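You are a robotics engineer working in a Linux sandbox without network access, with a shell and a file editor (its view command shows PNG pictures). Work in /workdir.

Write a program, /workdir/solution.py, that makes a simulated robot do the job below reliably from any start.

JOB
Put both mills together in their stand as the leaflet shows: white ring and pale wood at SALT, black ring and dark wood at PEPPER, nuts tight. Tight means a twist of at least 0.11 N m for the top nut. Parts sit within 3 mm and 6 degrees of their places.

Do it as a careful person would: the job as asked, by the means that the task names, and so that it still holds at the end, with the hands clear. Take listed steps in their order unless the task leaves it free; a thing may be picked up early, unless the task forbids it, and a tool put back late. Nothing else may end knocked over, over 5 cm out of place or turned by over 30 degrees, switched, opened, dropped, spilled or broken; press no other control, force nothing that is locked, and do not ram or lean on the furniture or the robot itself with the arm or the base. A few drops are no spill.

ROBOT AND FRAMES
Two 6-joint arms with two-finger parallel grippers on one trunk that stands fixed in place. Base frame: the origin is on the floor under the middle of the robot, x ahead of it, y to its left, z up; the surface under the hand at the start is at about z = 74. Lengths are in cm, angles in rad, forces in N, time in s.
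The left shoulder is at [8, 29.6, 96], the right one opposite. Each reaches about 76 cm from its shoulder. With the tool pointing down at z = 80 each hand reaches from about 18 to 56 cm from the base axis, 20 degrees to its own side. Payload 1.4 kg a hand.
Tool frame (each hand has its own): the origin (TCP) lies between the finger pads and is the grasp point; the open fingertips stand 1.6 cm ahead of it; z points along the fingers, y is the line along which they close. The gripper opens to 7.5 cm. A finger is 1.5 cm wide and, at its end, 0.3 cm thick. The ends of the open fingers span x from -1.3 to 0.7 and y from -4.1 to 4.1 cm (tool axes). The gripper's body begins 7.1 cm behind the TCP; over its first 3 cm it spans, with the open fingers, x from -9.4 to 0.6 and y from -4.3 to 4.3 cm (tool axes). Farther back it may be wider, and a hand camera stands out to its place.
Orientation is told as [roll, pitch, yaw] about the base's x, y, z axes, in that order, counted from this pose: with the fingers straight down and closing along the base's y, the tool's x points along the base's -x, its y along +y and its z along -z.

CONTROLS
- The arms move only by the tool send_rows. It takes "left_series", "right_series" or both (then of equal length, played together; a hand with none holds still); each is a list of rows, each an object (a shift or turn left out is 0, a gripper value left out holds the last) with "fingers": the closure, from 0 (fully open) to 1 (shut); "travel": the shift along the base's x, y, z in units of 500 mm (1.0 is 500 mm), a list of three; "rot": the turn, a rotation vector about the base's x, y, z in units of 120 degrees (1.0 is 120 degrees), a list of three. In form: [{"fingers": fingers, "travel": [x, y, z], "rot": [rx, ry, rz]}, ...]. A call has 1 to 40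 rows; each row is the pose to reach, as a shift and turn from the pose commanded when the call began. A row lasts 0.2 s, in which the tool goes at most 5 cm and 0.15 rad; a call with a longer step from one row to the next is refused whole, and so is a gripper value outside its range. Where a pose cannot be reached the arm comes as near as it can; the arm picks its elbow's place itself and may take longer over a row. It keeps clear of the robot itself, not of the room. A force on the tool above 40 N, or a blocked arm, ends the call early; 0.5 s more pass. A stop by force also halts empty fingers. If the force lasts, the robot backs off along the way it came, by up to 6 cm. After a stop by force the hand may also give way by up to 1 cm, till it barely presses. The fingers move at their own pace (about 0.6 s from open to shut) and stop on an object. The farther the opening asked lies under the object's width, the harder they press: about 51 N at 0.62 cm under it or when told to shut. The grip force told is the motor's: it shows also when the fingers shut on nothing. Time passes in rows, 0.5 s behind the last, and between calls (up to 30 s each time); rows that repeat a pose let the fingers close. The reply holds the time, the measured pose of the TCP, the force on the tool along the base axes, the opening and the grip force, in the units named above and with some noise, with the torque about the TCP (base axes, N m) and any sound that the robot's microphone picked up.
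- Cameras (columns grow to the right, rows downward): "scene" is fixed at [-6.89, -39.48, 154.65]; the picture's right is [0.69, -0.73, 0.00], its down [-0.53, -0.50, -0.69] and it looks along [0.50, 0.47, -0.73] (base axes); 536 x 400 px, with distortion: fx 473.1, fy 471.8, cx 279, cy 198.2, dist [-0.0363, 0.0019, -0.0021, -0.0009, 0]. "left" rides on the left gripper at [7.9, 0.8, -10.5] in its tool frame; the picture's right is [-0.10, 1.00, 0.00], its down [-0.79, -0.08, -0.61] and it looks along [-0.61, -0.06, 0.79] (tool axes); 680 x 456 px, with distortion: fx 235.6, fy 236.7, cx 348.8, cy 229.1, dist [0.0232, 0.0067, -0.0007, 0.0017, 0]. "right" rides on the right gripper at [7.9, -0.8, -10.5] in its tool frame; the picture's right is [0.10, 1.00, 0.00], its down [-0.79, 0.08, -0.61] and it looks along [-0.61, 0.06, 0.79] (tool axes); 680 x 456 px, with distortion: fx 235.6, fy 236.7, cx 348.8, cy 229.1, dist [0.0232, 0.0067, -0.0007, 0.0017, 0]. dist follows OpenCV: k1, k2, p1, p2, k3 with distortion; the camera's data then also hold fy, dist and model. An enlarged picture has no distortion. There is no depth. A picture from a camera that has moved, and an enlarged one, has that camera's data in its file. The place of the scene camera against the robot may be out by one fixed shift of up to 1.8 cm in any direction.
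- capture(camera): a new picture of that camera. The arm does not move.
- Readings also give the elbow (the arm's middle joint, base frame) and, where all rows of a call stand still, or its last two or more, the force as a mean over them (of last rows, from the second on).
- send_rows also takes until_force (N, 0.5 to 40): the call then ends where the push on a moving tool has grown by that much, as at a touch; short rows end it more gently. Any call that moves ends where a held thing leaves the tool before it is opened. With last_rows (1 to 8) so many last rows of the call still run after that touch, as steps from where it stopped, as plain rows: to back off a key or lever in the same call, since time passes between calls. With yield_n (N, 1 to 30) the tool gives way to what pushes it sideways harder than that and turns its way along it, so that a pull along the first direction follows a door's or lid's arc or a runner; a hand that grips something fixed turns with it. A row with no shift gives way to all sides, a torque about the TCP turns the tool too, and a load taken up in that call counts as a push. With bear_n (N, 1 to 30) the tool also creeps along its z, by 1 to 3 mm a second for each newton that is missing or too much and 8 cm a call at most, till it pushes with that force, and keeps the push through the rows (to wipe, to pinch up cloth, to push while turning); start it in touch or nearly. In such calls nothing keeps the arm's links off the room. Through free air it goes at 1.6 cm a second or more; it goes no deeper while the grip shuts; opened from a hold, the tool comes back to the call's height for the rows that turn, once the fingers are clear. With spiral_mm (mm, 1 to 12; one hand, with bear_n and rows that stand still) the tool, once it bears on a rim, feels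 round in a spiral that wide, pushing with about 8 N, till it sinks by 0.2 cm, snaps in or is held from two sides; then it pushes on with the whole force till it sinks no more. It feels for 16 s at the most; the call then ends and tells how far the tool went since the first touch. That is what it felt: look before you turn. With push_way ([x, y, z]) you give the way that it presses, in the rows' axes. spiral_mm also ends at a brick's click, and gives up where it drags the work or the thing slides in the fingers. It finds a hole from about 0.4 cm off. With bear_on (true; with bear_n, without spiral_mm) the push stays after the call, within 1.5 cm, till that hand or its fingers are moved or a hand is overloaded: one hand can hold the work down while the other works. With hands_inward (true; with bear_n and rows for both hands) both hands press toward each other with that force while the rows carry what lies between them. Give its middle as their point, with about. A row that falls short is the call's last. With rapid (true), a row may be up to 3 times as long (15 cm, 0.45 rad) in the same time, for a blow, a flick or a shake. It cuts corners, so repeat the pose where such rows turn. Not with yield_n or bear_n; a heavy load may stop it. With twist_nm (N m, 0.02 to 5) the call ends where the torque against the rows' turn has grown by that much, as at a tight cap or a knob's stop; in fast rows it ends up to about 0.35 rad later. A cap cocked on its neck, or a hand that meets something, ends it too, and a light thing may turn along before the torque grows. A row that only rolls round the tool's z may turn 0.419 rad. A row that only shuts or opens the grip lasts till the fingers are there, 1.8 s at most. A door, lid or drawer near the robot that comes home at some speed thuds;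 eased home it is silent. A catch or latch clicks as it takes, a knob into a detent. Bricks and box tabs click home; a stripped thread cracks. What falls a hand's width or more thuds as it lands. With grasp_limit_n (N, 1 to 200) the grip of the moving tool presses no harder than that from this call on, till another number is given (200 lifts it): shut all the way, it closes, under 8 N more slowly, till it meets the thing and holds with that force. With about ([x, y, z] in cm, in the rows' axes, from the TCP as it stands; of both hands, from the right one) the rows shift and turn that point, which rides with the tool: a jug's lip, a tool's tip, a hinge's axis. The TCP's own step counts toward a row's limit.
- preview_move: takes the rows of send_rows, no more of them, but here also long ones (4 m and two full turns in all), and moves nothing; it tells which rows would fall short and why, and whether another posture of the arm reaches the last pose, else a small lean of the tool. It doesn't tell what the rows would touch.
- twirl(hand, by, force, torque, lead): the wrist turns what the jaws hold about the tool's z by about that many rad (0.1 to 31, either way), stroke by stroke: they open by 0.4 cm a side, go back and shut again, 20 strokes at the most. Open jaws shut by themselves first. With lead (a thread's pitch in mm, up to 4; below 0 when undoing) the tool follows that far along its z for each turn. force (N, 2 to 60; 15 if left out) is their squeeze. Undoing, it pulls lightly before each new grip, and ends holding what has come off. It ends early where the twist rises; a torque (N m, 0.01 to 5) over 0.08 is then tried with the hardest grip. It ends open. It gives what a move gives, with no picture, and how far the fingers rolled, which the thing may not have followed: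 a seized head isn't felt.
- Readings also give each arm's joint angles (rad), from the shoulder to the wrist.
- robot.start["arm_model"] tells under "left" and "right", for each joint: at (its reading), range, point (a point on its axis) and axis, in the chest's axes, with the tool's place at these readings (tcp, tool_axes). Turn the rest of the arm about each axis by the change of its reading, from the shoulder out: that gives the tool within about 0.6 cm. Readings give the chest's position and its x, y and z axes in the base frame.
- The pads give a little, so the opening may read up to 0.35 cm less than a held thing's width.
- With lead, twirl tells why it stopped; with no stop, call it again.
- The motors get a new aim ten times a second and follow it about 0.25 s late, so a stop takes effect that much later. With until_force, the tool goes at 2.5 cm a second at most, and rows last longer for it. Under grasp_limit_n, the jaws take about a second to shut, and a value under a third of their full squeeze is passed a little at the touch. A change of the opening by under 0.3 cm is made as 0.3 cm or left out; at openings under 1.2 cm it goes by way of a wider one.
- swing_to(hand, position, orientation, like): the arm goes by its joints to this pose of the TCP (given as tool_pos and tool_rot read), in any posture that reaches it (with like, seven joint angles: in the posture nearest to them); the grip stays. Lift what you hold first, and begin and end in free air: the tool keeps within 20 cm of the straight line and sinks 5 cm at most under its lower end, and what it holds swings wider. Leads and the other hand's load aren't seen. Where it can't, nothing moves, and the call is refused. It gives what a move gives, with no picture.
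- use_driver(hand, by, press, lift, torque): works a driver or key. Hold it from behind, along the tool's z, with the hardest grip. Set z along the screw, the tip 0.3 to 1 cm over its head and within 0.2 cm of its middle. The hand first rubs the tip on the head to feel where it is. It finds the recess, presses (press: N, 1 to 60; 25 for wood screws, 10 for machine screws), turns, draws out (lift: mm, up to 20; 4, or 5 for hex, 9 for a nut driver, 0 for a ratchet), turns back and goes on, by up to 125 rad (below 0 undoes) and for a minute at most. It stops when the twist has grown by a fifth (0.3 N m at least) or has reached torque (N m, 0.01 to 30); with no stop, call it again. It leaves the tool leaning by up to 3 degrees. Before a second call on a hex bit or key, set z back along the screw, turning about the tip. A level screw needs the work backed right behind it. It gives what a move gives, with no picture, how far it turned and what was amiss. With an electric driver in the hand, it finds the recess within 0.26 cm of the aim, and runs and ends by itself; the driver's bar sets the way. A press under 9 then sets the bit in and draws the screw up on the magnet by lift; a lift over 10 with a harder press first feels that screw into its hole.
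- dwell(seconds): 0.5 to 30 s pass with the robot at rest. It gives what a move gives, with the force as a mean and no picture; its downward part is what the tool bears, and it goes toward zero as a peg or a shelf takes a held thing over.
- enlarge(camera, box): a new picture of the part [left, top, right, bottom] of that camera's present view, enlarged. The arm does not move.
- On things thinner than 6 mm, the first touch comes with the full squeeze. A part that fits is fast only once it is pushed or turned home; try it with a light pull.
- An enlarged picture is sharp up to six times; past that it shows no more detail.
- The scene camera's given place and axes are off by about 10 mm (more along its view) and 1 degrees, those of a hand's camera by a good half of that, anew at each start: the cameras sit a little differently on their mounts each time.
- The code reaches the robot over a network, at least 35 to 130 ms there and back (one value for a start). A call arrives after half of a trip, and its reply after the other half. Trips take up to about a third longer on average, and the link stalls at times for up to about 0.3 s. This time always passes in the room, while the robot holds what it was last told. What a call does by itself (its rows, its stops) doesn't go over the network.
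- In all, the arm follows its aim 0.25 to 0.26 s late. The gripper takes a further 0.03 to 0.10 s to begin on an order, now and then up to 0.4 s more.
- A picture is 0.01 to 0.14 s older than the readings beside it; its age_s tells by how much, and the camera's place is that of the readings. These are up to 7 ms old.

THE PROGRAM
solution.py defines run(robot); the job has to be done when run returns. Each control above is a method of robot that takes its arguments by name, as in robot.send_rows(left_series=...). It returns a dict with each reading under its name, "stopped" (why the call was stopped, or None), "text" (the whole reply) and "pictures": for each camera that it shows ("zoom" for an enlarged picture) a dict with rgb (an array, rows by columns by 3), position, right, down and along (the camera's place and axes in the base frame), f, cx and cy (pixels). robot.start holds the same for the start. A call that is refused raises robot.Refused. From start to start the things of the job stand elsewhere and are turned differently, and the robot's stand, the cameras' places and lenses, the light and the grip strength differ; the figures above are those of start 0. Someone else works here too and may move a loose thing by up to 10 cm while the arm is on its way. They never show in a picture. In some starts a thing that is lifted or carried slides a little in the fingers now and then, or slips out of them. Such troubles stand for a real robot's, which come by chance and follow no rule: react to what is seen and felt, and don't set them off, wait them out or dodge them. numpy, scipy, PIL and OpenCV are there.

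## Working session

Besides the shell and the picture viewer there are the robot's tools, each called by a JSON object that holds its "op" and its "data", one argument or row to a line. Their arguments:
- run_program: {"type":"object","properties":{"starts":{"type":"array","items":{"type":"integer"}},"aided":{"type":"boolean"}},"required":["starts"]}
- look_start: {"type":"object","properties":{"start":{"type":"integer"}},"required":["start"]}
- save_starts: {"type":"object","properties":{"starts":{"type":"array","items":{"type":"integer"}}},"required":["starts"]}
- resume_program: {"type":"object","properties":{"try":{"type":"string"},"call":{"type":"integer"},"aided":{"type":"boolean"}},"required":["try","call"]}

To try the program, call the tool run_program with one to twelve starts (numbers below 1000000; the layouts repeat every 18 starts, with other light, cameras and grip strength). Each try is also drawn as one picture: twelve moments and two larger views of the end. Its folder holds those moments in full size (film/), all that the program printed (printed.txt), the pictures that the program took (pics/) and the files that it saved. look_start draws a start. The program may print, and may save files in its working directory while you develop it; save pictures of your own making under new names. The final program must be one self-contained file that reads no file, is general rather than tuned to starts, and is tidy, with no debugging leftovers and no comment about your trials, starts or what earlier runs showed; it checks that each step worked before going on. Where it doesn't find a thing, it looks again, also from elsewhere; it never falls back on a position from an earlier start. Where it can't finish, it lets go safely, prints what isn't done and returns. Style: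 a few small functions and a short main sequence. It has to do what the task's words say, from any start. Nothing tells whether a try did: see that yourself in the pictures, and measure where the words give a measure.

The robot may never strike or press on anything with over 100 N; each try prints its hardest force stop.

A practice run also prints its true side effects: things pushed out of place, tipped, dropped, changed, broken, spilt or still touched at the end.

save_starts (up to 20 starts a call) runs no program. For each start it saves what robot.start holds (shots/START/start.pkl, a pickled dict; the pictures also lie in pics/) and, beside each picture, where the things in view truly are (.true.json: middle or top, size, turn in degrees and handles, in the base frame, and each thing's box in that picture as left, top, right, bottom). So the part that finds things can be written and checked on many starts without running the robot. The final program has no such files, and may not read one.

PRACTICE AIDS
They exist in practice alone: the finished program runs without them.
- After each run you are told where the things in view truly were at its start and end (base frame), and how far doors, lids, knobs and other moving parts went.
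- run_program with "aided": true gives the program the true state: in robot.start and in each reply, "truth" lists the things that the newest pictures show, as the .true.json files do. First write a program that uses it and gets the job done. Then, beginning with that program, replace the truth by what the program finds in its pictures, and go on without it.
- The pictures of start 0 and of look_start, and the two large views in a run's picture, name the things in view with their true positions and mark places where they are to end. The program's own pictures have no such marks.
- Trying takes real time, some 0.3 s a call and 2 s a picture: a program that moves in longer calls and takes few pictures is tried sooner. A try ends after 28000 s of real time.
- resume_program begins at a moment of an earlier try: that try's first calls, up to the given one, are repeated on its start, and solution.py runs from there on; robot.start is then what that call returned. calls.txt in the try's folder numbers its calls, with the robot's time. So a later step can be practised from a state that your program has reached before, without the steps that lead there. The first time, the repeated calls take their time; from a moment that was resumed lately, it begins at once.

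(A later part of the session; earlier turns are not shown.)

```bash
cd /workdir && cat src/25_shapes.py src/30_vision.py src/40_calib.py
```

```text
# ---------------------------------------------------------------- shapes
# A shape tells its edges as seen from an eye in its own frame: points, their tangents and, where that is
# known, the direction in which the picture gets brighter.

def polyline(corners, spacing):
    """Points at about the spacing along a line through the corners, and their tangents."""
    corners = np.asarray(corners, float)
    steps = np.diff(corners, axis=0)
    length = np.r_[0, np.cumsum(norm(steps, axis=1))]
    count = max(1, int(length[-1] / spacing))
    at = (np.arange(count) + 0.5) * length[-1] / count
    piece = np.searchsorted(length, at) - 1
    tangents = unit(steps)[piece]
    return corners[piece] + tangents * (at - length[piece])[:, None], tangents


def square(half, centre):
    return centre + half * np.array([[1, 1, 0], [-1, 1, 0], [-1, -1, 0], [1, -1, 0], [1, 1, 0]])


def joined(pieces):
    return tuple(np.concatenate(column) for column in zip(*pieces))


class StandShape:
    """The stand; its origin is the middle of its top, and SALT is at -x."""
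    HALF, CORNER, SOCKET_HALF, PLATE, HEIGHT = (11.2, 5.2), 1.84, 1.266, 0.76, 2.0
    SOCKETS = np.array([[-5.8, 0.6, 0], [5.8, 0.6, 0]])
    middle, spacing = np.zeros(3), 0.25

    def edges(self, eye, spacing):
        angles = np.linspace(0, np.pi / 2, 9) + np.pi / 2 * np.arange(4)[:, None]
        centres = np.array([[1, 1], [-1, 1], [-1, -1], [1, -1]]) * np.subtract(self.HALF, self.CORNER)
        rim = (centres[:, None] + self.CORNER * np.dstack([np.cos(angles), np.sin(angles)])).reshape(-1, 2)
        points, tangents = polyline(np.c_[rim, np.zeros(len(rim))][np.r_[:len(rim), 0]], spacing)
        inward = np.cross(UP, tangents)
        pieces = [(points, tangents, inward)]
        facing = ((points - eye) * inward).sum(1) > 0.2 * eye[2]
        pieces.append((points[facing] - self.PLATE * UP, tangents[facing], inward[facing]))
        for socket in self.SOCKETS:
            points, tangents = polyline(square(self.SOCKET_HALF, socket), spacing / 1.5)
            pieces.append((points, tangents, np.cross(tangents, UP)))
        return joined(pieces)


class Fingers:
    """The two fingers in the tool's frame: wedges whose flat inner faces are width apart."""
    FRONT, TIP, BASE = 0.62, 1.6, -6.3
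    BACK = np.array([[-0.55, 1.55], [-2.1, -0.2], [-9.4, -5.3], [-9.4, -6.3]])
    THICKNESS = np.array([[0.275, 1.6], [0.735, -1.0], [2.4, -5.8]])
    middle, spacing = np.zeros(3), 0.05

    def __init__(self, width):
        self.half = width / 2

    def back(self, z):
        return np.interp(-z, -self.BACK[:, 1], self.BACK[:, 0])

    def thickness(self, z):
        return np.interp(-z, -self.THICKNESS[:, 1], self.THICKNESS[:, 0])

    def edges(self, eye, spacing):
        pieces = []
        for side in (-1, 1):
            outer = [[self.FRONT, side * (self.half + self.thickness(z)), z] for z in (1.3, -0.8)]
            inner = [[self.back(z), side * self.half, z] for z in (1.35, -0.1)]
            tip = [[x, side * self.half, self.TIP] for x in (0.3, -0.4)]
            end = [[self.FRONT, side * (self.half + y), self.TIP] for y in (0.06, 0.22)]
            for line, brighter in ((outer, (0, side, 0)), (inner, (0, -side, 0)), (tip, UP), (end, UP)):
                points, tangents = polyline(line, spacing / (3 if line is end else 1))
                pieces.append((points, tangents, np.tile(brighter, (len(points), 1))))
        return joined(pieces)

    def hides(self, eye, points, margin):
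        way = points[:, None] + unit(eye - points)[:, None] * np.r_[0:4:0.12, 4:30:0.4][:, None]
        x, y, z = np.moveaxis(way, -1, 0)
        finger = (abs(y) > self.half - margin) & (abs(y) < self.half + self.thickness(z) + margin)
        body = (abs(y) < 4.6) & (z < self.BASE)
        return ((finger | body) & (z < self.TIP + margin) & (z > -20)
                & (x < self.FRONT + margin) & (x > self.back(z) - margin)).any(1)


class Turned:
    """A body of revolution. Its profile runs (radius, height) from the foot up the outside to the top;
    creases are the numbers of the profile's corners that show as a line against the body itself."""
    spacing = 0.04

    def __init__(self, profile, creases=(), bore=0.0):
        self.profile, self.creases, self.bore = np.array(profile, float), creases, bore
        self.radius, self.height = self.profile.max(0)
        self.middle = UP * self.height / 2

    def hides(self, eye, points, margin):
        rays = unit(eye - points)
        nearest = ((self.middle - points) * rays).sum(1, keepdims=True)
        steps = np.maximum(nearest + np.linspace(-1, 1, 90) * np.hypot(self.radius, self.height / 2), 0.05)
        x, y, z = np.moveaxis(points[:, None] + rays[:, None] * steps[..., None], -1, 0)
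        radius = np.interp(z, self.profile[:, 1], self.profile[:, 0])
        return ((z > -margin) & (z < self.height + margin) & (np.hypot(x, y) < radius + margin)).any(1)

    def edges(self, eye, spacing):
        corners = np.vstack([[0, 0], self.profile, [0, self.height]])
        normals = unit(np.diff(corners, axis=0))[:, ::-1] * [1, -1]
        distance, bearing = np.hypot(*eye[:2]), np.arctan2(eye[1], eye[0])

        def faces_eye(k, angles):
            return (normals[k, 0] * (distance * np.cos(angles - bearing) - corners[k, 0])
                    + normals[k, 1] * (eye[2] - corners[k, 1])) > 0

        def circle(radius, z):
            angles = np.linspace(0, 2 * np.pi, int(2 * np.pi * radius / spacing) + 4, endpoint=False)
            outward = np.c_[np.cos(angles), np.sin(angles), 0 * angles]
            return angles, radius * outward + z * UP, np.cross(UP, outward)

        pieces = []
        for k in range(1, len(corners) - 1):
            angles, points, tangents = circle(*corners[k])
            below, above = faces_eye(k - 1, angles), faces_eye(k, angles)
            keep = (below != above) | (below & above & (k - 1 in self.creases))
            pieces.append((points[keep], tangents[keep]))
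            if abs(normals[k, 0]) > 0.05:
                cosine = (corners[k, 0] - normals[k, 1] / normals[k, 0] * (eye[2] - corners[k, 1])) / distance
                for angle in bearing + np.array([-1, 1]) * np.arccos(cosine) if abs(cosine) < 1 else ():
                    ends = corners[k:k + 2, [0, 0, 1]] * [np.cos(angle), np.sin(angle), 1]
                    pieces.append(polyline(ends, spacing))
        if self.bore and eye[2] > self.height + 0.1 * distance:
            pieces.append(circle(self.bore, self.height)[1:])
        points, tangents = joined(pieces)
        keep = ~self.hides(eye, points, -0.02)
        return points[keep], tangents[keep], np.zeros((keep.sum(), 3))


STAND = StandShape()
SPINDLE = Turned([(1.3, 0.0), (1.3, 0.9), (1.75, 0.9), (1.75, 1.3), (1.25, 1.3), (1.25, 1.6), (0.6, 2.9), (0.3, 2.9), (0.3, 15.1), (0.2, 15.2)])
RING = Turned([(1.9, 0.0), (1.9, 1.6)], creases=(1,), bore=1.35)
BARREL = Turned([(2.7, 0.0), (2.7, 1.8), (2.35, 3.8), (2.15, 5.7), (2.3, 7.5), (2.5, 9.0), (2.35, 9.8)], bore=1.2)
HEAD = Turned([(1.15, 0.0), (1.15, 0.6), (2.0, 0.6), (2.6, 1.55), (2.6, 3.0), (1.5, 4.4)], bore=0.35)
NUT = Turned([(1.08, 0.0), (1.08, 1.3), (0.83, 1.8)], creases=(2,))


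# ---------------------------------------------------------------- fitting outlines to pictures

def camera_pose(picture):
    T = shift(*picture["position"])
    T[:3, :3] = Rotation.from_matrix(np.transpose([picture[k] for k in ("right", "down", "along")])).as_matrix()
    return T


def blur(image, sigma):
    return cv2.GaussianBlur(image, (0, 0), sigma)


def sample(image, pixels, outside=0.0):
    """The image at pixel positions (an array of rows x columns x 2), interpolated."""
    return cv2.remap(image, pixels.astype(np.float32), None, cv2.INTER_LINEAR, borderValue=(outside,) * 3)


class View:
    """A picture with the pose of its camera and of the hand that took it."""

    def __init__(self, picture, pose, arm=None):
        self.rgb = np.asarray(picture["rgb"], np.float32)
        self.f, self.centre = picture["f"], np.array([picture["cx"], picture["cy"]])
        self.pose, self.size = pose, np.array(self.rgb.shape[1::-1])
        if arm:
            self.side, self.reading, self.slack = arm.side, arm.reading, arm.slack
            self.tool, self.width = arm.pose, arm.width
        red, green, blue = np.moveaxis(self.rgb, -1, 0)
        self.features = blur(np.dstack([(red + green + blue) / 3, 1.5 * (red - green), 0.7 * (green - blue)]), 0.8)

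    @property
    def eye(self):
        return self.pose[:3, 3]

    def project(self, points):
        local = carry(inv(self.pose), points)
        return self.centre + self.f * local[..., :2] / np.maximum(local[..., 2:], 0.1)

    def rays(self, pixels):
        local = np.concatenate([(pixels - self.centre) / self.f, np.ones(pixels.shape[:-1] + (1,))], -1)
        return local @ self.pose[:3, :3].T

    def at_height(self, pixels, z):
        rays = self.rays(pixels)
        return self.eye + rays * ((z - self.eye[2]) / np.minimum(rays[..., 2], -1e-3))[..., None]

    def shows(self, pixels, border=4):
        return np.all((pixels > border) & (pixels < self.size - 1 - border), -1)

    def edge_field(self, tolerance):
        """Direction of the edges within the tolerance (pixels) as cosine and sine of twice their angle."""
        smooth = blur(self.features, 0.5 + tolerance / 4)
        dy, dx = np.gradient(smooth, axis=(0, 1))
        xx, yy, xy = (blur((a * b).sum(-1), tolerance / 2) for a, b in ((dx, dx), (dy, dy), (dx, dy)))
        return np.dstack([xx - yy, 2 * xy]) / (xx + yy + (6 / (1 + tolerance / 2)) ** 2)[..., None]


class Trace:
    """The visible edges of a shape at the pose T in a view, and how they move with a small change of T."""

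    def __init__(self, view, shape, T, hiders=()):
        eye = carry(inv(T), view.eye[None])[0]
        self.scale = view.f / max(carry(inv(view.pose) @ T, shape.middle[None])[0, 2], 1.0)
        points, tangents, brighter = shape.edges(eye, max(5 / self.scale, shape.spacing))
        world = carry(T, points)
        keep = view.shows(view.project(world))
        for hider, place in hiders:
            keep &= ~hider.hides(carry(inv(place), view.eye[None])[0], carry(inv(place), world), 0.12)
        self.visible = keep.mean() if len(keep) else 0.0
        points, tangents, brighter, world = points[keep], tangents[keep], brighter[keep], world[keep]
        self.points, self.pixels = points, view.project(world)

        def flow(direction):
            return (view.project(world + 1e-3 * direction @ T[:3, :3].T) - self.pixels) * 1e3

        self.along = unit(flow(tangents))
        self.normals = self.along[:, ::-1] * [1, -1]
        self.polarity = np.sign(np.round((flow(brighter) * self.normals).sum(-1), 3))
        self.flows = np.stack([flow(a) for a in np.eye(3)] + [flow(np.cross(a, points)) for a in np.eye(3)], -1)
        self.slopes = np.einsum("nk,nkj->nj", self.normals, self.flows)

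    def peaks(self, view, reach):
        """Edges across the trace within reach: their offsets in pixels and strengths from 0 to 1."""
        offsets = np.arange(-reach - 2, reach + 2.1)
        lines = self.pixels[:, None] + offsets[:, None] * self.normals[:, None]
        values = np.mean([sample(view.features, lines + k * self.along[:, None], np.nan) for k in (-1.5, 0, 1.5)], 0)
        change = np.nan_to_num(values[:, 2:] - values[:, :-2]) / 2
        power = norm(change, axis=-1)
        before, here, after = power[:, :-2], power[:, 1:-1], power[:, 2:]
        where = offsets[2:-2] + np.clip(0.5 * (before - after) / (before - 2 * here + after - 1e-6), -0.5, 0.5)
        proper = (here >= before) & (here > after) & (change[:, 1:-1, 0] * self.polarity[:, None] >= 0)
        return where, proper * here ** 2 / (here ** 2 + 2.0 ** 2)


def seek(view, shape, T, cov, hiders):
    """Slides the shape's outline over the picture, and tries its two most uncertain other changes, as far as
    cov allows. Returns the pose that best meets edges, and how near that is in pixels."""
    trace = Trace(view, shape, T, hiders)
    if len(trace.pixels) < 12:
        return T, 0.0
    flow = trace.flows.mean(0)
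    slide = flow @ cov @ flow.T + np.eye(2)
    gain = cov @ flow.T @ inv(slide)
    root = np.linalg.cholesky(cov - gain @ flow @ cov + 1e-12 * np.eye(6))
    _, sizes, modes = np.linalg.svd(trace.slopes @ root / np.sqrt(len(trace.pixels)), full_matrices=False)
    tolerance = float(np.clip(max(sizes[0] / 4, sizes[1] / 2, norm(sizes[2:])), 1.5, 9))
    stride = int(max(1, tolerance * 0.7))
    rx, ry = (np.clip(3.5 * np.sqrt(np.diag(slide)), 4, 220) // stride * stride).astype(int)
    field = np.pad(view.edge_field(tolerance), ((ry, ry), (rx, rx), (0, 0)))
    shifts = np.dstack(np.meshgrid(np.arange(-rx, rx + 1, stride), np.arange(-ry, ry + 1, stride)))
    unlikely = np.einsum("abi,ij,abj->ab", shifts, inv(slide), shifts)
    points, normals = trace.points[::len(trace.points) // 80 + 1], trace.normals[::len(trace.points) // 80 + 1]
    directions = np.c_[normals[:, 0] ** 2 - normals[:, 1] ** 2, 2 * normals.prod(1)].astype(np.float32)
    counts = np.minimum(np.round(1.5 * sizes[:2] / tolerance - 0.3), (6, 3))
    best = (-np.inf, T)
    for amounts in grid(*(np.arange(-n, n + 1) * 3 / (n + 0.5) for n in counts)):
        change = root @ modes[:2].T @ amounts
        pixels = np.clip(view.project(carry(T @ from_twist(change), points)).round().astype(int), 0, view.size - 1)
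        score = sum(field[v:v + 2 * ry + 1:stride, u:u + 2 * rx + 1:stride] @ direction
                    for (u, v), direction in zip(pixels, directions))
        score = score / len(points) - 0.004 * (unlikely + amounts @ amounts)
        if score.max() > best[0]:
            best = score.max(), T @ from_twist(change + gain @ shifts.reshape(-1, 2)[score.argmax()])
    return best[1], tolerance


class Fit:
    """The pose of a shape that lays its outline on the picture's edges, starting from the pose T whose
    uncertainty (shift and turn in its own axes) is cov. quality is the share of the outline that was met."""

    def __init__(self, view, shape, T, cov, hiders=()):
        self.pose, self.cov, self.information, self.quality, self.visible = T, cov, np.zeros((6, 6)), 0.0, 0.0
        pose, tolerance = seek(view, shape, T, cov, hiders)
        for width in np.geomspace(max(1.5 * tolerance, 1.0), 0.8, 5):
            trace = Trace(view, shape, pose, hiders)
            if len(trace.pixels) < 12:
                return
            where, strength = trace.peaks(view, int(3 * width + 2))
            noise = max(width, 0.012 * trace.scale) ** 2 * max(1.0, len(where) / 60)
            before, step = to_twist(inv(T) @ pose), np.zeros(6)
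            for _ in range(6):
                share = strength * np.exp(-0.5 * ((where - (trace.slopes @ step)[:, None]) / width) ** 2)
                share /= share.sum(1, keepdims=True) + 0.1
                information = (trace.slopes.T * share.sum(1)) @ trace.slopes / noise
                pull = trace.slopes.T @ (share * where).sum(1) / noise - inv(cov) @ before
                step = np.linalg.solve(information + inv(cov), pull)
            pose = pose @ from_twist(step)
        near = abs(where - (trace.slopes @ step)[:, None]) < max(1.2, 0.025 * trace.scale)
        self.pose, self.information, self.cov = pose, information, inv(information + inv(cov))
        self.quality, self.visible = (strength * near).max(1).mean(), trace.visible


def spread(*deviations):
    return np.diag(np.square(np.hstack(deviations)))


# ---------------------------------------------------------------- calibration

def adjoint(T):
    """Maps a small twist in the frame T to the same motion in T's parent frame."""
    R, p = T[:3, :3], T[:3, 3]
    return np.block([[R, np.cross(p, R.T).T], [np.zeros((3, 3)), R]])


def jacobian(function, x, step=1e-4):
    here = function(x)
    return np.stack([(function(x + step * d) - here) / step for d in np.eye(len(x))], -1)


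def measure_mount(arm):
    """Finds how the camera sits on the hand from its pictures of the fingers."""
    turn = adjoint(shift(*arm.mount[:3, 3]))
    cov = turn @ spread([0.55] * 3, [0.009] * 3) @ turn.T
    for width in (2.6, 6.0, 4.0):
        arm.open_to(width)
        view = arm.look(carry(arm.pose, np.array([[-0.3, 0, 0.6]]))[0], 0.67 * (width + 3.5))
        fit = Fit(view, Fingers(arm.width), view.tool, cov)
        if fit.quality > 0.6:
            arm.mount = inv(fit.pose) @ view.pose
            cov = fit.cov + spread([0.02] * 3, [0.001] * 3)


class Calibration:
    """Works out the errors of both arms' readings, and where the stand is, from pictures of the stand."""
    NOISE = spread([0.03] * 3, [0.0008] * 3)

    def __init__(self, arms, stand):
        self.arms, self.sights = arms, []
        self.mean = np.r_[stand, ERROR_MEAN, ERROR_MEAN]
        self.deviation = np.r_[2.0, 2.0, 0.08, ERROR_SPREAD, ERROR_SPREAD]
        self.x, self.cov = self.mean.copy(), spread(self.deviation)

    def errors(self, x, side):
        return x[3:].reshape(2, -1)[int(side == "right")]

    def stand(self, x=None):
        x = self.x if x is None else x
        return shift(x[0], x[1], TABLE + STAND.HEIGHT) @ spin(2, x[2])

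    def stand_from_tool(self, x, side, reading, slack):
        return inv(true_pose(side, reading, self.errors(x, side), slack)) @ self.stand(x)

    def observe(self, arm):
        """Takes one more picture of the stand into account; tells whether the stand was where it should be."""
        view = arm.look(self.stand()[:3, 3], 19)
        expected = inv(view.tool) @ self.stand()
        slope = jacobian(lambda x: to_twist(inv(expected) @ self.stand_from_tool(x, arm.side, view.reading, view.slack)),
                         self.x)
        noise = adjoint(inv(expected)) @ self.NOISE @ adjoint(inv(expected)).T
        hiders = [(Fingers(view.width), view.tool)]
        fit = Fit(view, STAND, self.stand(), slope @ self.cov @ slope.T + 9 * noise, hiders)
        fit = Fit(view, STAND, fit.pose, spread([0.15] * 3, [0.015] * 3), hiders)
        if fit.quality < 0.72 or fit.visible < 0.6:
            return False
        whiten = inv(np.linalg.cholesky(fit.cov + noise))
        self.sights.append((arm.side, view.reading, view.slack, inv(fit.pose) @ view.tool, whiten))
        self.solve()
        return True

    def solve(self):
        groups = [(side, *map(np.array, zip(*[s[1:] for s in self.sights if s[0] == side])))
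                  for side in {s[0] for s in self.sights}]

        def misfit(z):
            x = self.mean + z * self.deviation
            rows = [np.einsum("nij,nj->ni", whiten, to_twist(seen @ self.stand_from_tool(x, side, reading, slack)))
                    for side, reading, slack, seen, whiten in groups]
            return np.r_[np.concatenate(rows).ravel(), z]

        result = least_squares(misfit, (self.x - self.mean) / self.deviation, loss="soft_l1", f_scale=2.5, max_nfev=6)
        self.x = self.mean + result.x * self.deviation
        self.cov = inv(result.jac.T @ result.jac) * np.outer(self.deviation, self.deviation)
        for arm in self.arms:
            arm.errors = self.errors(self.x, arm.side)


def calibration_poses(arm, stand, count):
    """Poses high over the table that show the stand, in postures as different as can be."""
    heading = np.arctan2(*(stand - SHOULDERS[arm.side])[1::-1])
    turn, reach, z, aim, tilt, roll = np.random.default_rng(0).uniform(
        [-0.35, 25, 95, -1.0, -0.1, -0.2], [0.35, 58, 102, 1.0, 0.8, 0.2], (4000, 6)).T
    places = np.c_[SHOULDERS[arm.side][:2] + reach[:, None] * np.c_[np.cos(heading + turn), np.sin(heading + turn)], z]
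    poses = hand_pose(places, heading + turn + aim, tilt) @ spin(2, roll)
    q, room = joint_room(arm, poses)
    x, y, depth = carry(inv(poses @ arm.mount), stand[None])[:, 0].T
    good = (room > 1) & (abs(x / depth) < 0.6) & (abs(y / depth + 0.48) < 0.2) & (depth > 0)
    good &= (poses @ arm.mount)[:, 2, 3] - stand[2] > 0.55 * depth
    poses, q = poses[good], q[good] * [2, 1, 1, 1, 1, 0.7]
    chosen = [norm(q - q.mean(0), axis=1).argmin()]
    while len(chosen) < count:
        chosen.append(norm(q[:, None] - q[chosen], axis=-1).min(1).argmax())
    return poses[chosen]
```

```bash
cd /workdir && cat src/50_plan.py src/60_parts.py dev/hooks.py dev/lib.py
```

```text
# ---------------------------------------------------------------- keeping clear of things

def hand_balls(width):
    """Balls (x, y, z, radius in the tool's frame) that cover the fingers, the gripper's body and the camera."""
    fingers, balls = Fingers(width), []
    for z in (1.45, 0.4, -0.8, -2.0, -3.3, -4.6, -5.8):
        back, thickness = fingers.back(z), fingers.thickness(z)
        faces = fingers.half + np.array([0.15, thickness - 0.15] if thickness > 0.6 else [thickness / 2])
        balls.append(grid(np.linspace(0.47, back + 0.15, int(2 - back / 1.4)), np.r_[faces, -faces], [z], [0.15]))
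    balls += [grid(np.linspace(-9, 0.2, 7), np.linspace(-4.2, 4.2, 7), [-6.7], [0.4]),
              grid(np.linspace(-8.2, -0.6, 3), np.linspace(-3.2, 3.2, 3), [-8.6], [1.6]),
              grid([-4.39], [0], [-12.5, -15.5, -18.5], [3.6]),
              grid([0.5, 2.5, 4.5, 6.5], [0], [-11.7], [1.1]),
              grid([8.6], [-0.8, 0.8], [-11.4], [1.6])]
    return np.vstack(balls)


def arm_balls(side, q):
    """Balls along the forearm and the wrist."""
    elbow, wrist, swivel = (frame[..., None, :3, 3] for frame in joint_frames(side, q)[2:5])
    centres = np.concatenate([elbow + (wrist - elbow) * np.linspace(0, 1, 6)[:, None], swivel], -2)
    return np.concatenate([centres, np.full(centres.shape[:-1] + (1,), 4.5)], -1)


def placed_balls(poses, balls):
    centres = carry(poses, balls[:, :3])
    return np.concatenate([centres, np.broadcast_to(balls[:, 3:], centres.shape[:-1] + (1,))], -1)


def block(T, half):
    """A box about the pose T as planes (outward normal, distance)."""
    normals = np.vstack([T[:3, :3].T, -T[:3, :3].T])
    return np.c_[normals, normals @ T[:3, 3] + np.r_[half, half]]


BEAM = block(shift(4.75, 0, 81), (11.75, 45.5, 7))


class Obstacles:
    """Upright posts (x, y, radius, top), convex blocks, balls and the table."""

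    def __init__(self, posts, blocks, balls):
        self.posts, self.blocks, self.balls = np.reshape(posts, (-1, 4)), blocks, np.reshape(balls, (-1, 4))

    def distance(self, balls):
        """The least gap for each set of balls. The table is known so well that it needs hardly any."""
        centres, radii = balls[..., :3].astype(np.float32), balls[..., 3]
        gap = np.full(radii.shape, np.inf)
        for x, y, radius, top in self.posts:
            beside, above = np.hypot(centres[..., 0] - x, centres[..., 1] - y) - radius, centres[..., 2] - top
            gap = np.minimum(gap, np.where((beside > 0) & (above > 0), np.hypot(beside, above), np.maximum(beside, above)))
        for planes in self.blocks:
            gap = np.minimum(gap, (centres @ planes[:, :3].T - planes[:, 3]).max(-1))
        low, high = centres.reshape(-1, 3).min(0), centres.reshape(-1, 3).max(0)
        for ball in self.balls:
            if norm(np.clip(ball[:3], low, high) - ball[:3]) < ball[3] + 12:
                gap = np.minimum(gap, norm(centres - ball[:3], axis=-1) - ball[3])
        over_table = centres[..., 2] - radii - TABLE
        return np.minimum(gap - radii, np.where(over_table > 0.15, over_table + 2.5, over_table)).min(-1)


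def joint_room(arm, poses):
    """Joint angles for the poses, and how far these are from the arm's limits (about in cm; negative: beyond)."""
    q, stretch = joint_angles(arm.side, arm.as_read(poses))
    return q, np.minimum(stretch - 0.3, 15 * (np.minimum(q - JOINT_LOW, JOINT_HIGH - q).min(-1) - 0.04))


def clearance(arm, poses, balls, obstacles, q=None):
    q = joint_angles(arm.side, poses)[0] if q is None else q
    return obstacles.distance(np.concatenate([placed_balls(poses, balls), arm_balls(arm.side, q)], -2))


def swing(arm, start, end, step=1.5):
    """Poses from start (left out) to end with the joints turning evenly."""
    q = joint_angles(arm.side, arm.as_read(np.array([start, end])))[0]
    fine = q[0] + np.linspace(0, 1, 13)[:, None] * (q[1] - q[0])
    tools = joint_frames(arm.side, fine)[-1]
    legs = displacement(tools[:-1], tools[1:])
    count = int(12 * max(norm(legs[:, :3], axis=1).max() / step, norm(legs[:, 3:], axis=1).max() / (0.035 * step))) + 1
    q = q[0] + np.linspace(0, 1, count + 1)[1:, None] * (q[1] - q[0])
    return true_pose(arm.side, joint_frames(arm.side, q)[-1], arm.errors, arm.slack)


def stopovers(arm, T):
    """The pose T and poses in reach above it and towards the shoulder."""
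    back = unit((SHOULDERS[arm.side] - T[:3, 3]) * [1, 1, 0])
    heights = [T[2, 3] + 5] + [z for z in (92, 98, 104, 110) if z > T[2, 3] + 7]
    steps = np.array([np.r_[back * pull + UP * (z - T[2, 3]), 0, 0, 0] for z in heights for pull in (0, 5, 12, 22)])
    poses = displaced(T, steps)
    return [T, *poses[joint_room(arm, poses)[1] > 0]]


def find_way(arm, goal, balls, obstacles):
    """A clear way from the tool's pose to the goal as a list of corners, or None."""
    start = arm.pose
    ends = np.array([start, goal])
    at_ends, known = clearance(arm, ends, balls, obstacles), {}
    outs, ins = stopovers(arm, start), stopovers(arm, goal)

    def is_clear(a, b, margin):
        key = (a.tobytes(), b.tobytes())
        if key not in known:
            poses = swing(arm, a, b)
            away = norm(poses[:, None, :3, 3] - ends[:, :3, 3], axis=-1)
            known[key] = clearance(arm, poses, balls, obstacles), (at_ends - 0.25 + 0.1 * away).min(1)
        gaps, near_ends = known[key]
        return np.all(gaps >= np.minimum(margin, near_ends))

    ways = sorted(([start, a, b, goal] for a in outs for b in ins),
                  key=lambda way: norm(np.diff([T[:3, 3] for T in way], axis=0), axis=1).sum())
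    for margin in (3.0, 1.2):
        for way in ways:
            if all(is_clear(way[k], way[k + 1], margin) for k in (0, 2, 1)):
                return [T for k, T in enumerate(way) if k == 0 or T is not way[k - 1]]
    return None


def travel(arm, goal, balls, obstacles):
    """Goes to the goal round the obstacles; tells whether it got there."""
    way = find_way(arm, goal, balls, obstacles)
    if way is None:
        return False
    legs = [swing(arm, a, b, 3.0 if norm(a[:3, 3] - b[:3, 3]) > 12 else 2.0) for a, b in zip(way, way[1:])]
    return not arm.follow(np.concatenate([np.concatenate([leg, leg[-1:]]) for leg in legs])[:-1])


# ---------------------------------------------------------------- the parts and the ways to hold them

class Kind:
    """A kind of part. It is held at grip_height over its foot by the point grip_point of the tool; seat is
    the height of its foot in the finished mill, and entry the height at which it meets what it goes on."""

    def __init__(self, name, shape, grip_height, grip_point, width, force, seat, entry, tilts):
        self.name, self.shape, self.width, self.force, self.seat, self.entry = name, shape, width, force, seat, entry
        self.grip_height, self.grip_point, self.tilts = grip_height, np.array(grip_point), rad(tilts)
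        self.opening = min(FULL_OPENING, width + 2.4)
        heights = np.linspace(0, shape.height, int(shape.height / 0.8) + 1)
        self.balls = np.array([[0, 0, z, np.interp(z, *shape.profile.T[::-1])] for z in heights])

    def grasp(self, foot, heading, tilt):
        """The tool's pose when it holds the part upright with its foot there."""
        return hand_pose(foot + UP * self.grip_height, heading, tilt) @ shift(*-self.grip_point)


TIP = 90.3
KINDS = (Kind("spindle", SPINDLE, 9.5, (-0.2, 0, 0.3), 0.6, 30, 75.1, 76.0, (40, 30, 50, 20, 58)),
         Kind("ring", RING, 1.2, (0, 0, 1.0), 3.8, 15, 76.4, TIP, (45, 38, 30, 20, 49)),
         Kind("barrel", BARREL, 8.8, (-0.4, 0, 0.0), 5.0, 30, 76.4, TIP, (45, 52, 38, 58, 30, 20)),
         Kind("head", HEAD, 2.3, (-0.2, 0, 0.4), 5.2, 20, 85.6, TIP, (38, 45, 30, 20, 50)),
         Kind("nut", NUT, 1.25, (0, 0, 1.0), 2.16, 15, 89.6, TIP, (38, 44, 30, 20, 48)))
BACK_OFF = 5.5
HEADINGS = rad(np.arange(-75, 76, 7.5))


class Part:
    """A part, with the pose of its foot. socket is None until it has been put into a mill."""

    def __init__(self, kind, pale, pose):
        self.kind, self.pale, self.pose, self.socket = kind, pale, pose, None

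    @property
    def foot(self):
        return self.pose[:3, 3]

    def posts(self):
        centres = carry(self.pose, self.kind.balls[:, :3])
        if self.pose[2, 2] < 0.97:
            return [[x, y, r, z + r] for (x, y, z), r in zip(centres[::2], self.kind.balls[::2, 3])]
        x, y, z = self.foot
        if self.kind.shape is SPINDLE:
            return [[x, y, 1.75, z + 2.9], [x, y, 0.4, z + SPINDLE.height]]
        return [[x, y, self.kind.shape.radius, z + self.kind.shape.height]]


def bearing(arm, point):
    return np.arctan2(*(point - SHOULDERS[arm.side])[1::-1])


def ease(arm, kind, tilt, feet, obstacles, headings):
    """How easy it is, for each heading, to hold the part with its foot at each of the points in turn and to back
    off from the last with open fingers: the least of the gaps to things and to the arm's limits."""
    poses = kind.grasp(np.asarray(feet)[None], headings[:, None], tilt)
    poses = np.concatenate([poses, poses[:, -1:] @ shift(z=-BACK_OFF * np.array([0.5, 1]))], 1)
    q, room = joint_room(arm, poses)
    room = room.min(1)
    score = np.where(room > 0, np.minimum(room + 0.6, 2.0), -9.0)
    fine = room > 0
    if fine.any():
        gaps = clearance(arm, poses[fine], hand_balls(kind.opening), obstacles, q[fine]).min(1)
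        score[fine] = np.minimum(score[fine], 3) * 0.3 + np.where(gaps > 0.45, np.minimum(gaps, 2.5), -9.0)
    return score - 0.5 * abs(wrap(headings - bearing(arm, feet[-1]))) ** 2


# ======================= dev hooks
import pickle, time, traceback
np.set_printoptions(precision=2, suppress=True, linewidth=220)
LOG = []; _T0 = time.time(); _N = {'pic': 0, 'call': 0}; _LINK = []
_TXT = open('log.txt', 'w')
def dbg(*a):
    t = _LINK[0].now['clock'] if _LINK else 0
    print(f"[{_N['call']:4d} p{_N['pic']:3d} {t:6.1f}]", *a, file=_TXT, flush=True)
def save_log(): pickle.dump(LOG, open('log.pkl', 'wb'))
_call = Link.call
def call(self, control, **a):
    if not _LINK: _LINK.append(self)
    r = _call(self, control, **a); _N['call'] += 1
    if control in ('enlarge', 'capture'): _N['pic'] += 1
    LOG.append(dict(kind='call', n=_N['call'], control=control, opts={k: v for k, v in a.items() if 'series' not in k},
                    now={k: v for k, v in r.items() if k not in ('pictures', 'arm_model')}))
    if r['stopped']: dbg('STOPPED', control, r['stopped'])
    for line in r['text'].split('\n'):
        if any(w in line.lower() for w in ('sound', 'thud', 'crack', 'click', 'short')): dbg('TEXT', line[:200])
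    return r
Link.call = call
_view = View.__init__
def view_init(self, picture, pose, arm=None):
    _view(self, picture, pose, arm); self.index = _N['pic'] - 1
    LOG.append(dict(kind='view', index=self.index, pose=pose, truth=_LINK[0].now.get('truth') if _LINK else None,
                    **{k: getattr(self, k, None) for k in ('side', 'reading', 'slack', 'tool', 'width')}))
View.__init__ = view_init
def shape_name(s):
    if isinstance(s, Fingers): return ('Fingers', 2 * s.half)
    for k, v in globals().items():
        if v is s and k.isupper(): return k
    return None
_fit = Fit.__init__
def fit_init(self, view, shape, T, cov, hiders=()):
    _fit(self, view, shape, T, cov, hiders)
    LOG.append(dict(kind='fit', index=view.index, cam=view.pose, shape=shape_name(shape), T=T, cov=cov, hiders=[(shape_name(h), p) for h, p in hiders],
                    pose=self.pose, post=self.cov, quality=self.quality, visible=self.visible))
Fit.__init__ = fit_init
def truth(word):
    return [t for t in (_LINK[0].now.get('truth') or []) if word in t['name']]
def guarded(f):
    def run(robot):
        try: f(robot)
        except Exception: dbg(traceback.format_exc()); print(traceback.format_exc()[-600:])
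        finally: save_log(); dbg('real', time.time() - _T0)
    return run
import glob,json,pickle,sys,os,time
for f in sorted(glob.glob('/workdir/src/*.py')): exec(compile(open(f).read(),f,'exec'))
np.set_printoptions(precision=2, suppress=True, linewidth=220)
def load_pic(f):
    c=json.load(open(f[:-4]+'.json')); c['rgb']=cv2.imread(f)[:,:,::-1]; return c
def load_view(f,pose=None):
    c=load_pic(f); return View(c,camera_pose(c) if pose is None else pose)
def draw(view,items,z=1):
    im=cv2.resize(view.rgb.astype(np.uint8)[:,:,::-1].copy(),None,fx=z,fy=z,interpolation=cv2.INTER_CUBIC)
    for shape,T,col,*h in items:
        tr=Trace(view,shape,T,h[0] if h else ())
        for u,v in tr.pixels: cv2.circle(im,(int(((u+.5)*z-.5)*16),int(((v+.5)*z-.5)*16)),14,col,-1,cv2.LINE_AA,4)
    return im
def label(im,t):
    for k,l in enumerate(t.split('\n')):
        cv2.putText(im,l,(4,16+18*k),0,0.55,(0,0,0),3,cv2.LINE_AA); cv2.putText(im,l,(4,16+18*k),0,0.55,(0,255,255),1,cv2.LINE_AA)
    return im
def sheet(ims,out,cols=3,scale=1.0):
    ims=[cv2.resize(i,None,fx=scale,fy=scale,interpolation=cv2.INTER_AREA) if scale!=1 else i for i in ims]
    h=max(i.shape[0] for i in ims); w=max(i.shape[1] for i in ims); rows=-(-len(ims)//cols)
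    S=np.zeros((rows*h,cols*w,3),np.uint8)
    for k,i in enumerate(ims): S[k//cols*h:k//cols*h+i.shape[0],k%cols*w:k%cols*w+i.shape[1]]=i
    cv2.imwrite(out,S)
from scipy.spatial import cKDTree
def measured_edges(view,shape,T,width=2.0,hiders=()):
    tr=Trace(view,shape,T,hiders); where,st=tr.peaks(view,int(3*width+2))
    w=st*np.exp(-0.5*(where/width)**2); j=w.argmax(1); i=np.arange(len(j)); k=w[i,j]>0.25
    return (tr.pixels+where[i,j][:,None]*tr.normals)[k],tr.normals[k]
def edge_res(view,shape,T,px,nn):
    eye=carry(inv(T),view.eye[None])[0]; sc=view.f/norm(eye-shape.middle)
    P,Tg,_=shape.edges(eye,1.5/sc); W=carry(T,P); u=view.project(W); a=unit(view.project(W+1e-3*Tg@T[:3,:3].T)-u); n=a[:,::-1]*[1,-1]
    f=lambda u,n:np.c_[u,4*(n[:,0]**2-n[:,1]**2),8*n[:,0]*n[:,1]]
    j=cKDTree(f(u,n)).query(f(px,nn))[1]; sg=np.sign((n[j]*nn).sum(1))
    return ((px-u[j])*n[j]).sum(1)*sg,sc
def fit_shape(make,x0,sd,obs,rounds=4,widths=(3,2,1.5,1.2)):
    """obs: list of [view,T,cov,hiders]; Schur-complement Gauss-Newton"""
    x=np.array(x0,float); x0=x.copy(); sd=np.array(sd,float)*np.ones(len(x)); T0=[o[1].copy() for o in obs]
    for w in widths:
        E=[measured_edges(o[0],make(x),o[1],w,o[3]) for o in obs]
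        for it in range(2):
            H=np.diag(1/sd**2); g=-(x-x0)/sd**2; back=[]; allr=[]
            shapes=[make(x+np.eye(len(x))[k]*0.004) for k in range(len(x))]; sh=make(x)
            for o,(px,nn),t0 in zip(obs,E,T0):
                v,T,cov=o[:3]
                if len(px)<10: back.append(None); continue
                r,sc=edge_res(v,sh,T,px,nn); allr.append(r)
                A=np.stack([(edge_res(v,s,T,px,nn)[0]-r)/0.004 for s in shapes],-1); A=np.clip(A,-3*sc,3*sc)
                B=np.stack([(edge_res(v,sh,T@from_twist(d*5e-4),px,nn)[0]-r)/5e-4 for d in np.eye(6)],-1)
                wt=1/(1+(r/(w/2))**2)/0.7**2
                Hb=(B.T*wt)@B+inv(cov); gb=-(B.T*wt)@r-inv(cov)@to_twist(inv(t0)@T); C=(A.T*wt)@B
                H+=(A.T*wt)@A-C@inv(Hb)@C.T; g+=-(A.T*wt)@r-C@inv(Hb)@gb; back.append((Hb,gb,C))
            dx=np.linalg.solve(H,g); x+=dx
            for o,b in zip(obs,back):
                if b: o[1]=o[1]@from_twist(np.linalg.solve(b[0],b[1]-b[2].T@dx))
        print('w',w,'med',np.median(abs(np.concatenate(allr))).round(3),np.round(x,3).tolist())
    print('sd',np.sqrt(np.diag(inv(H))).round(3).tolist())
    return x
class Run:
    def __init__(s,d):
        s.d=d if d.startswith('/') else '/workdir/runs/'+d; s.log=pickle.load(open(s.d+'/log.pkl','rb'))
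        s.files=[f for f in sorted(glob.glob(s.d+'/pics/*.png'),key=lambda f:int(os.path.basename(f).split('_')[0])) if not os.path.basename(f).startswith('000')]
        s.views={e['index']:e for e in s.log if e['kind']=='view'}; s.fits=[e for e in s.log if e['kind']=='fit']
    def view(s,i,pose=None):
        e=s.views[i]; v=load_view(s.files[i],e['pose'] if pose is None else pose)
        for k in ('side','reading','slack','tool','width','index','truth'): setattr(v,k,e[k])
        return v
    def show(s,e,z=1,extra=()):
        v=s.view(e['index'],e['cam']); h=[(get_shape(n),p) for n,p in e['hiders']]; sh=get_shape(e['shape'])
        return label(draw(v,[(sh,e['T'],(255,200,0),h),(sh,e['pose'],(0,0,255),h),*extra],z),f"{s.d[-12:]} p{e['index']} {e['shape']} q{e['quality']:.2f} v{e['visible']:.2f}")
def get_shape(n): return Fingers(n[1]) if isinstance(n,tuple) else globals()[n]
```

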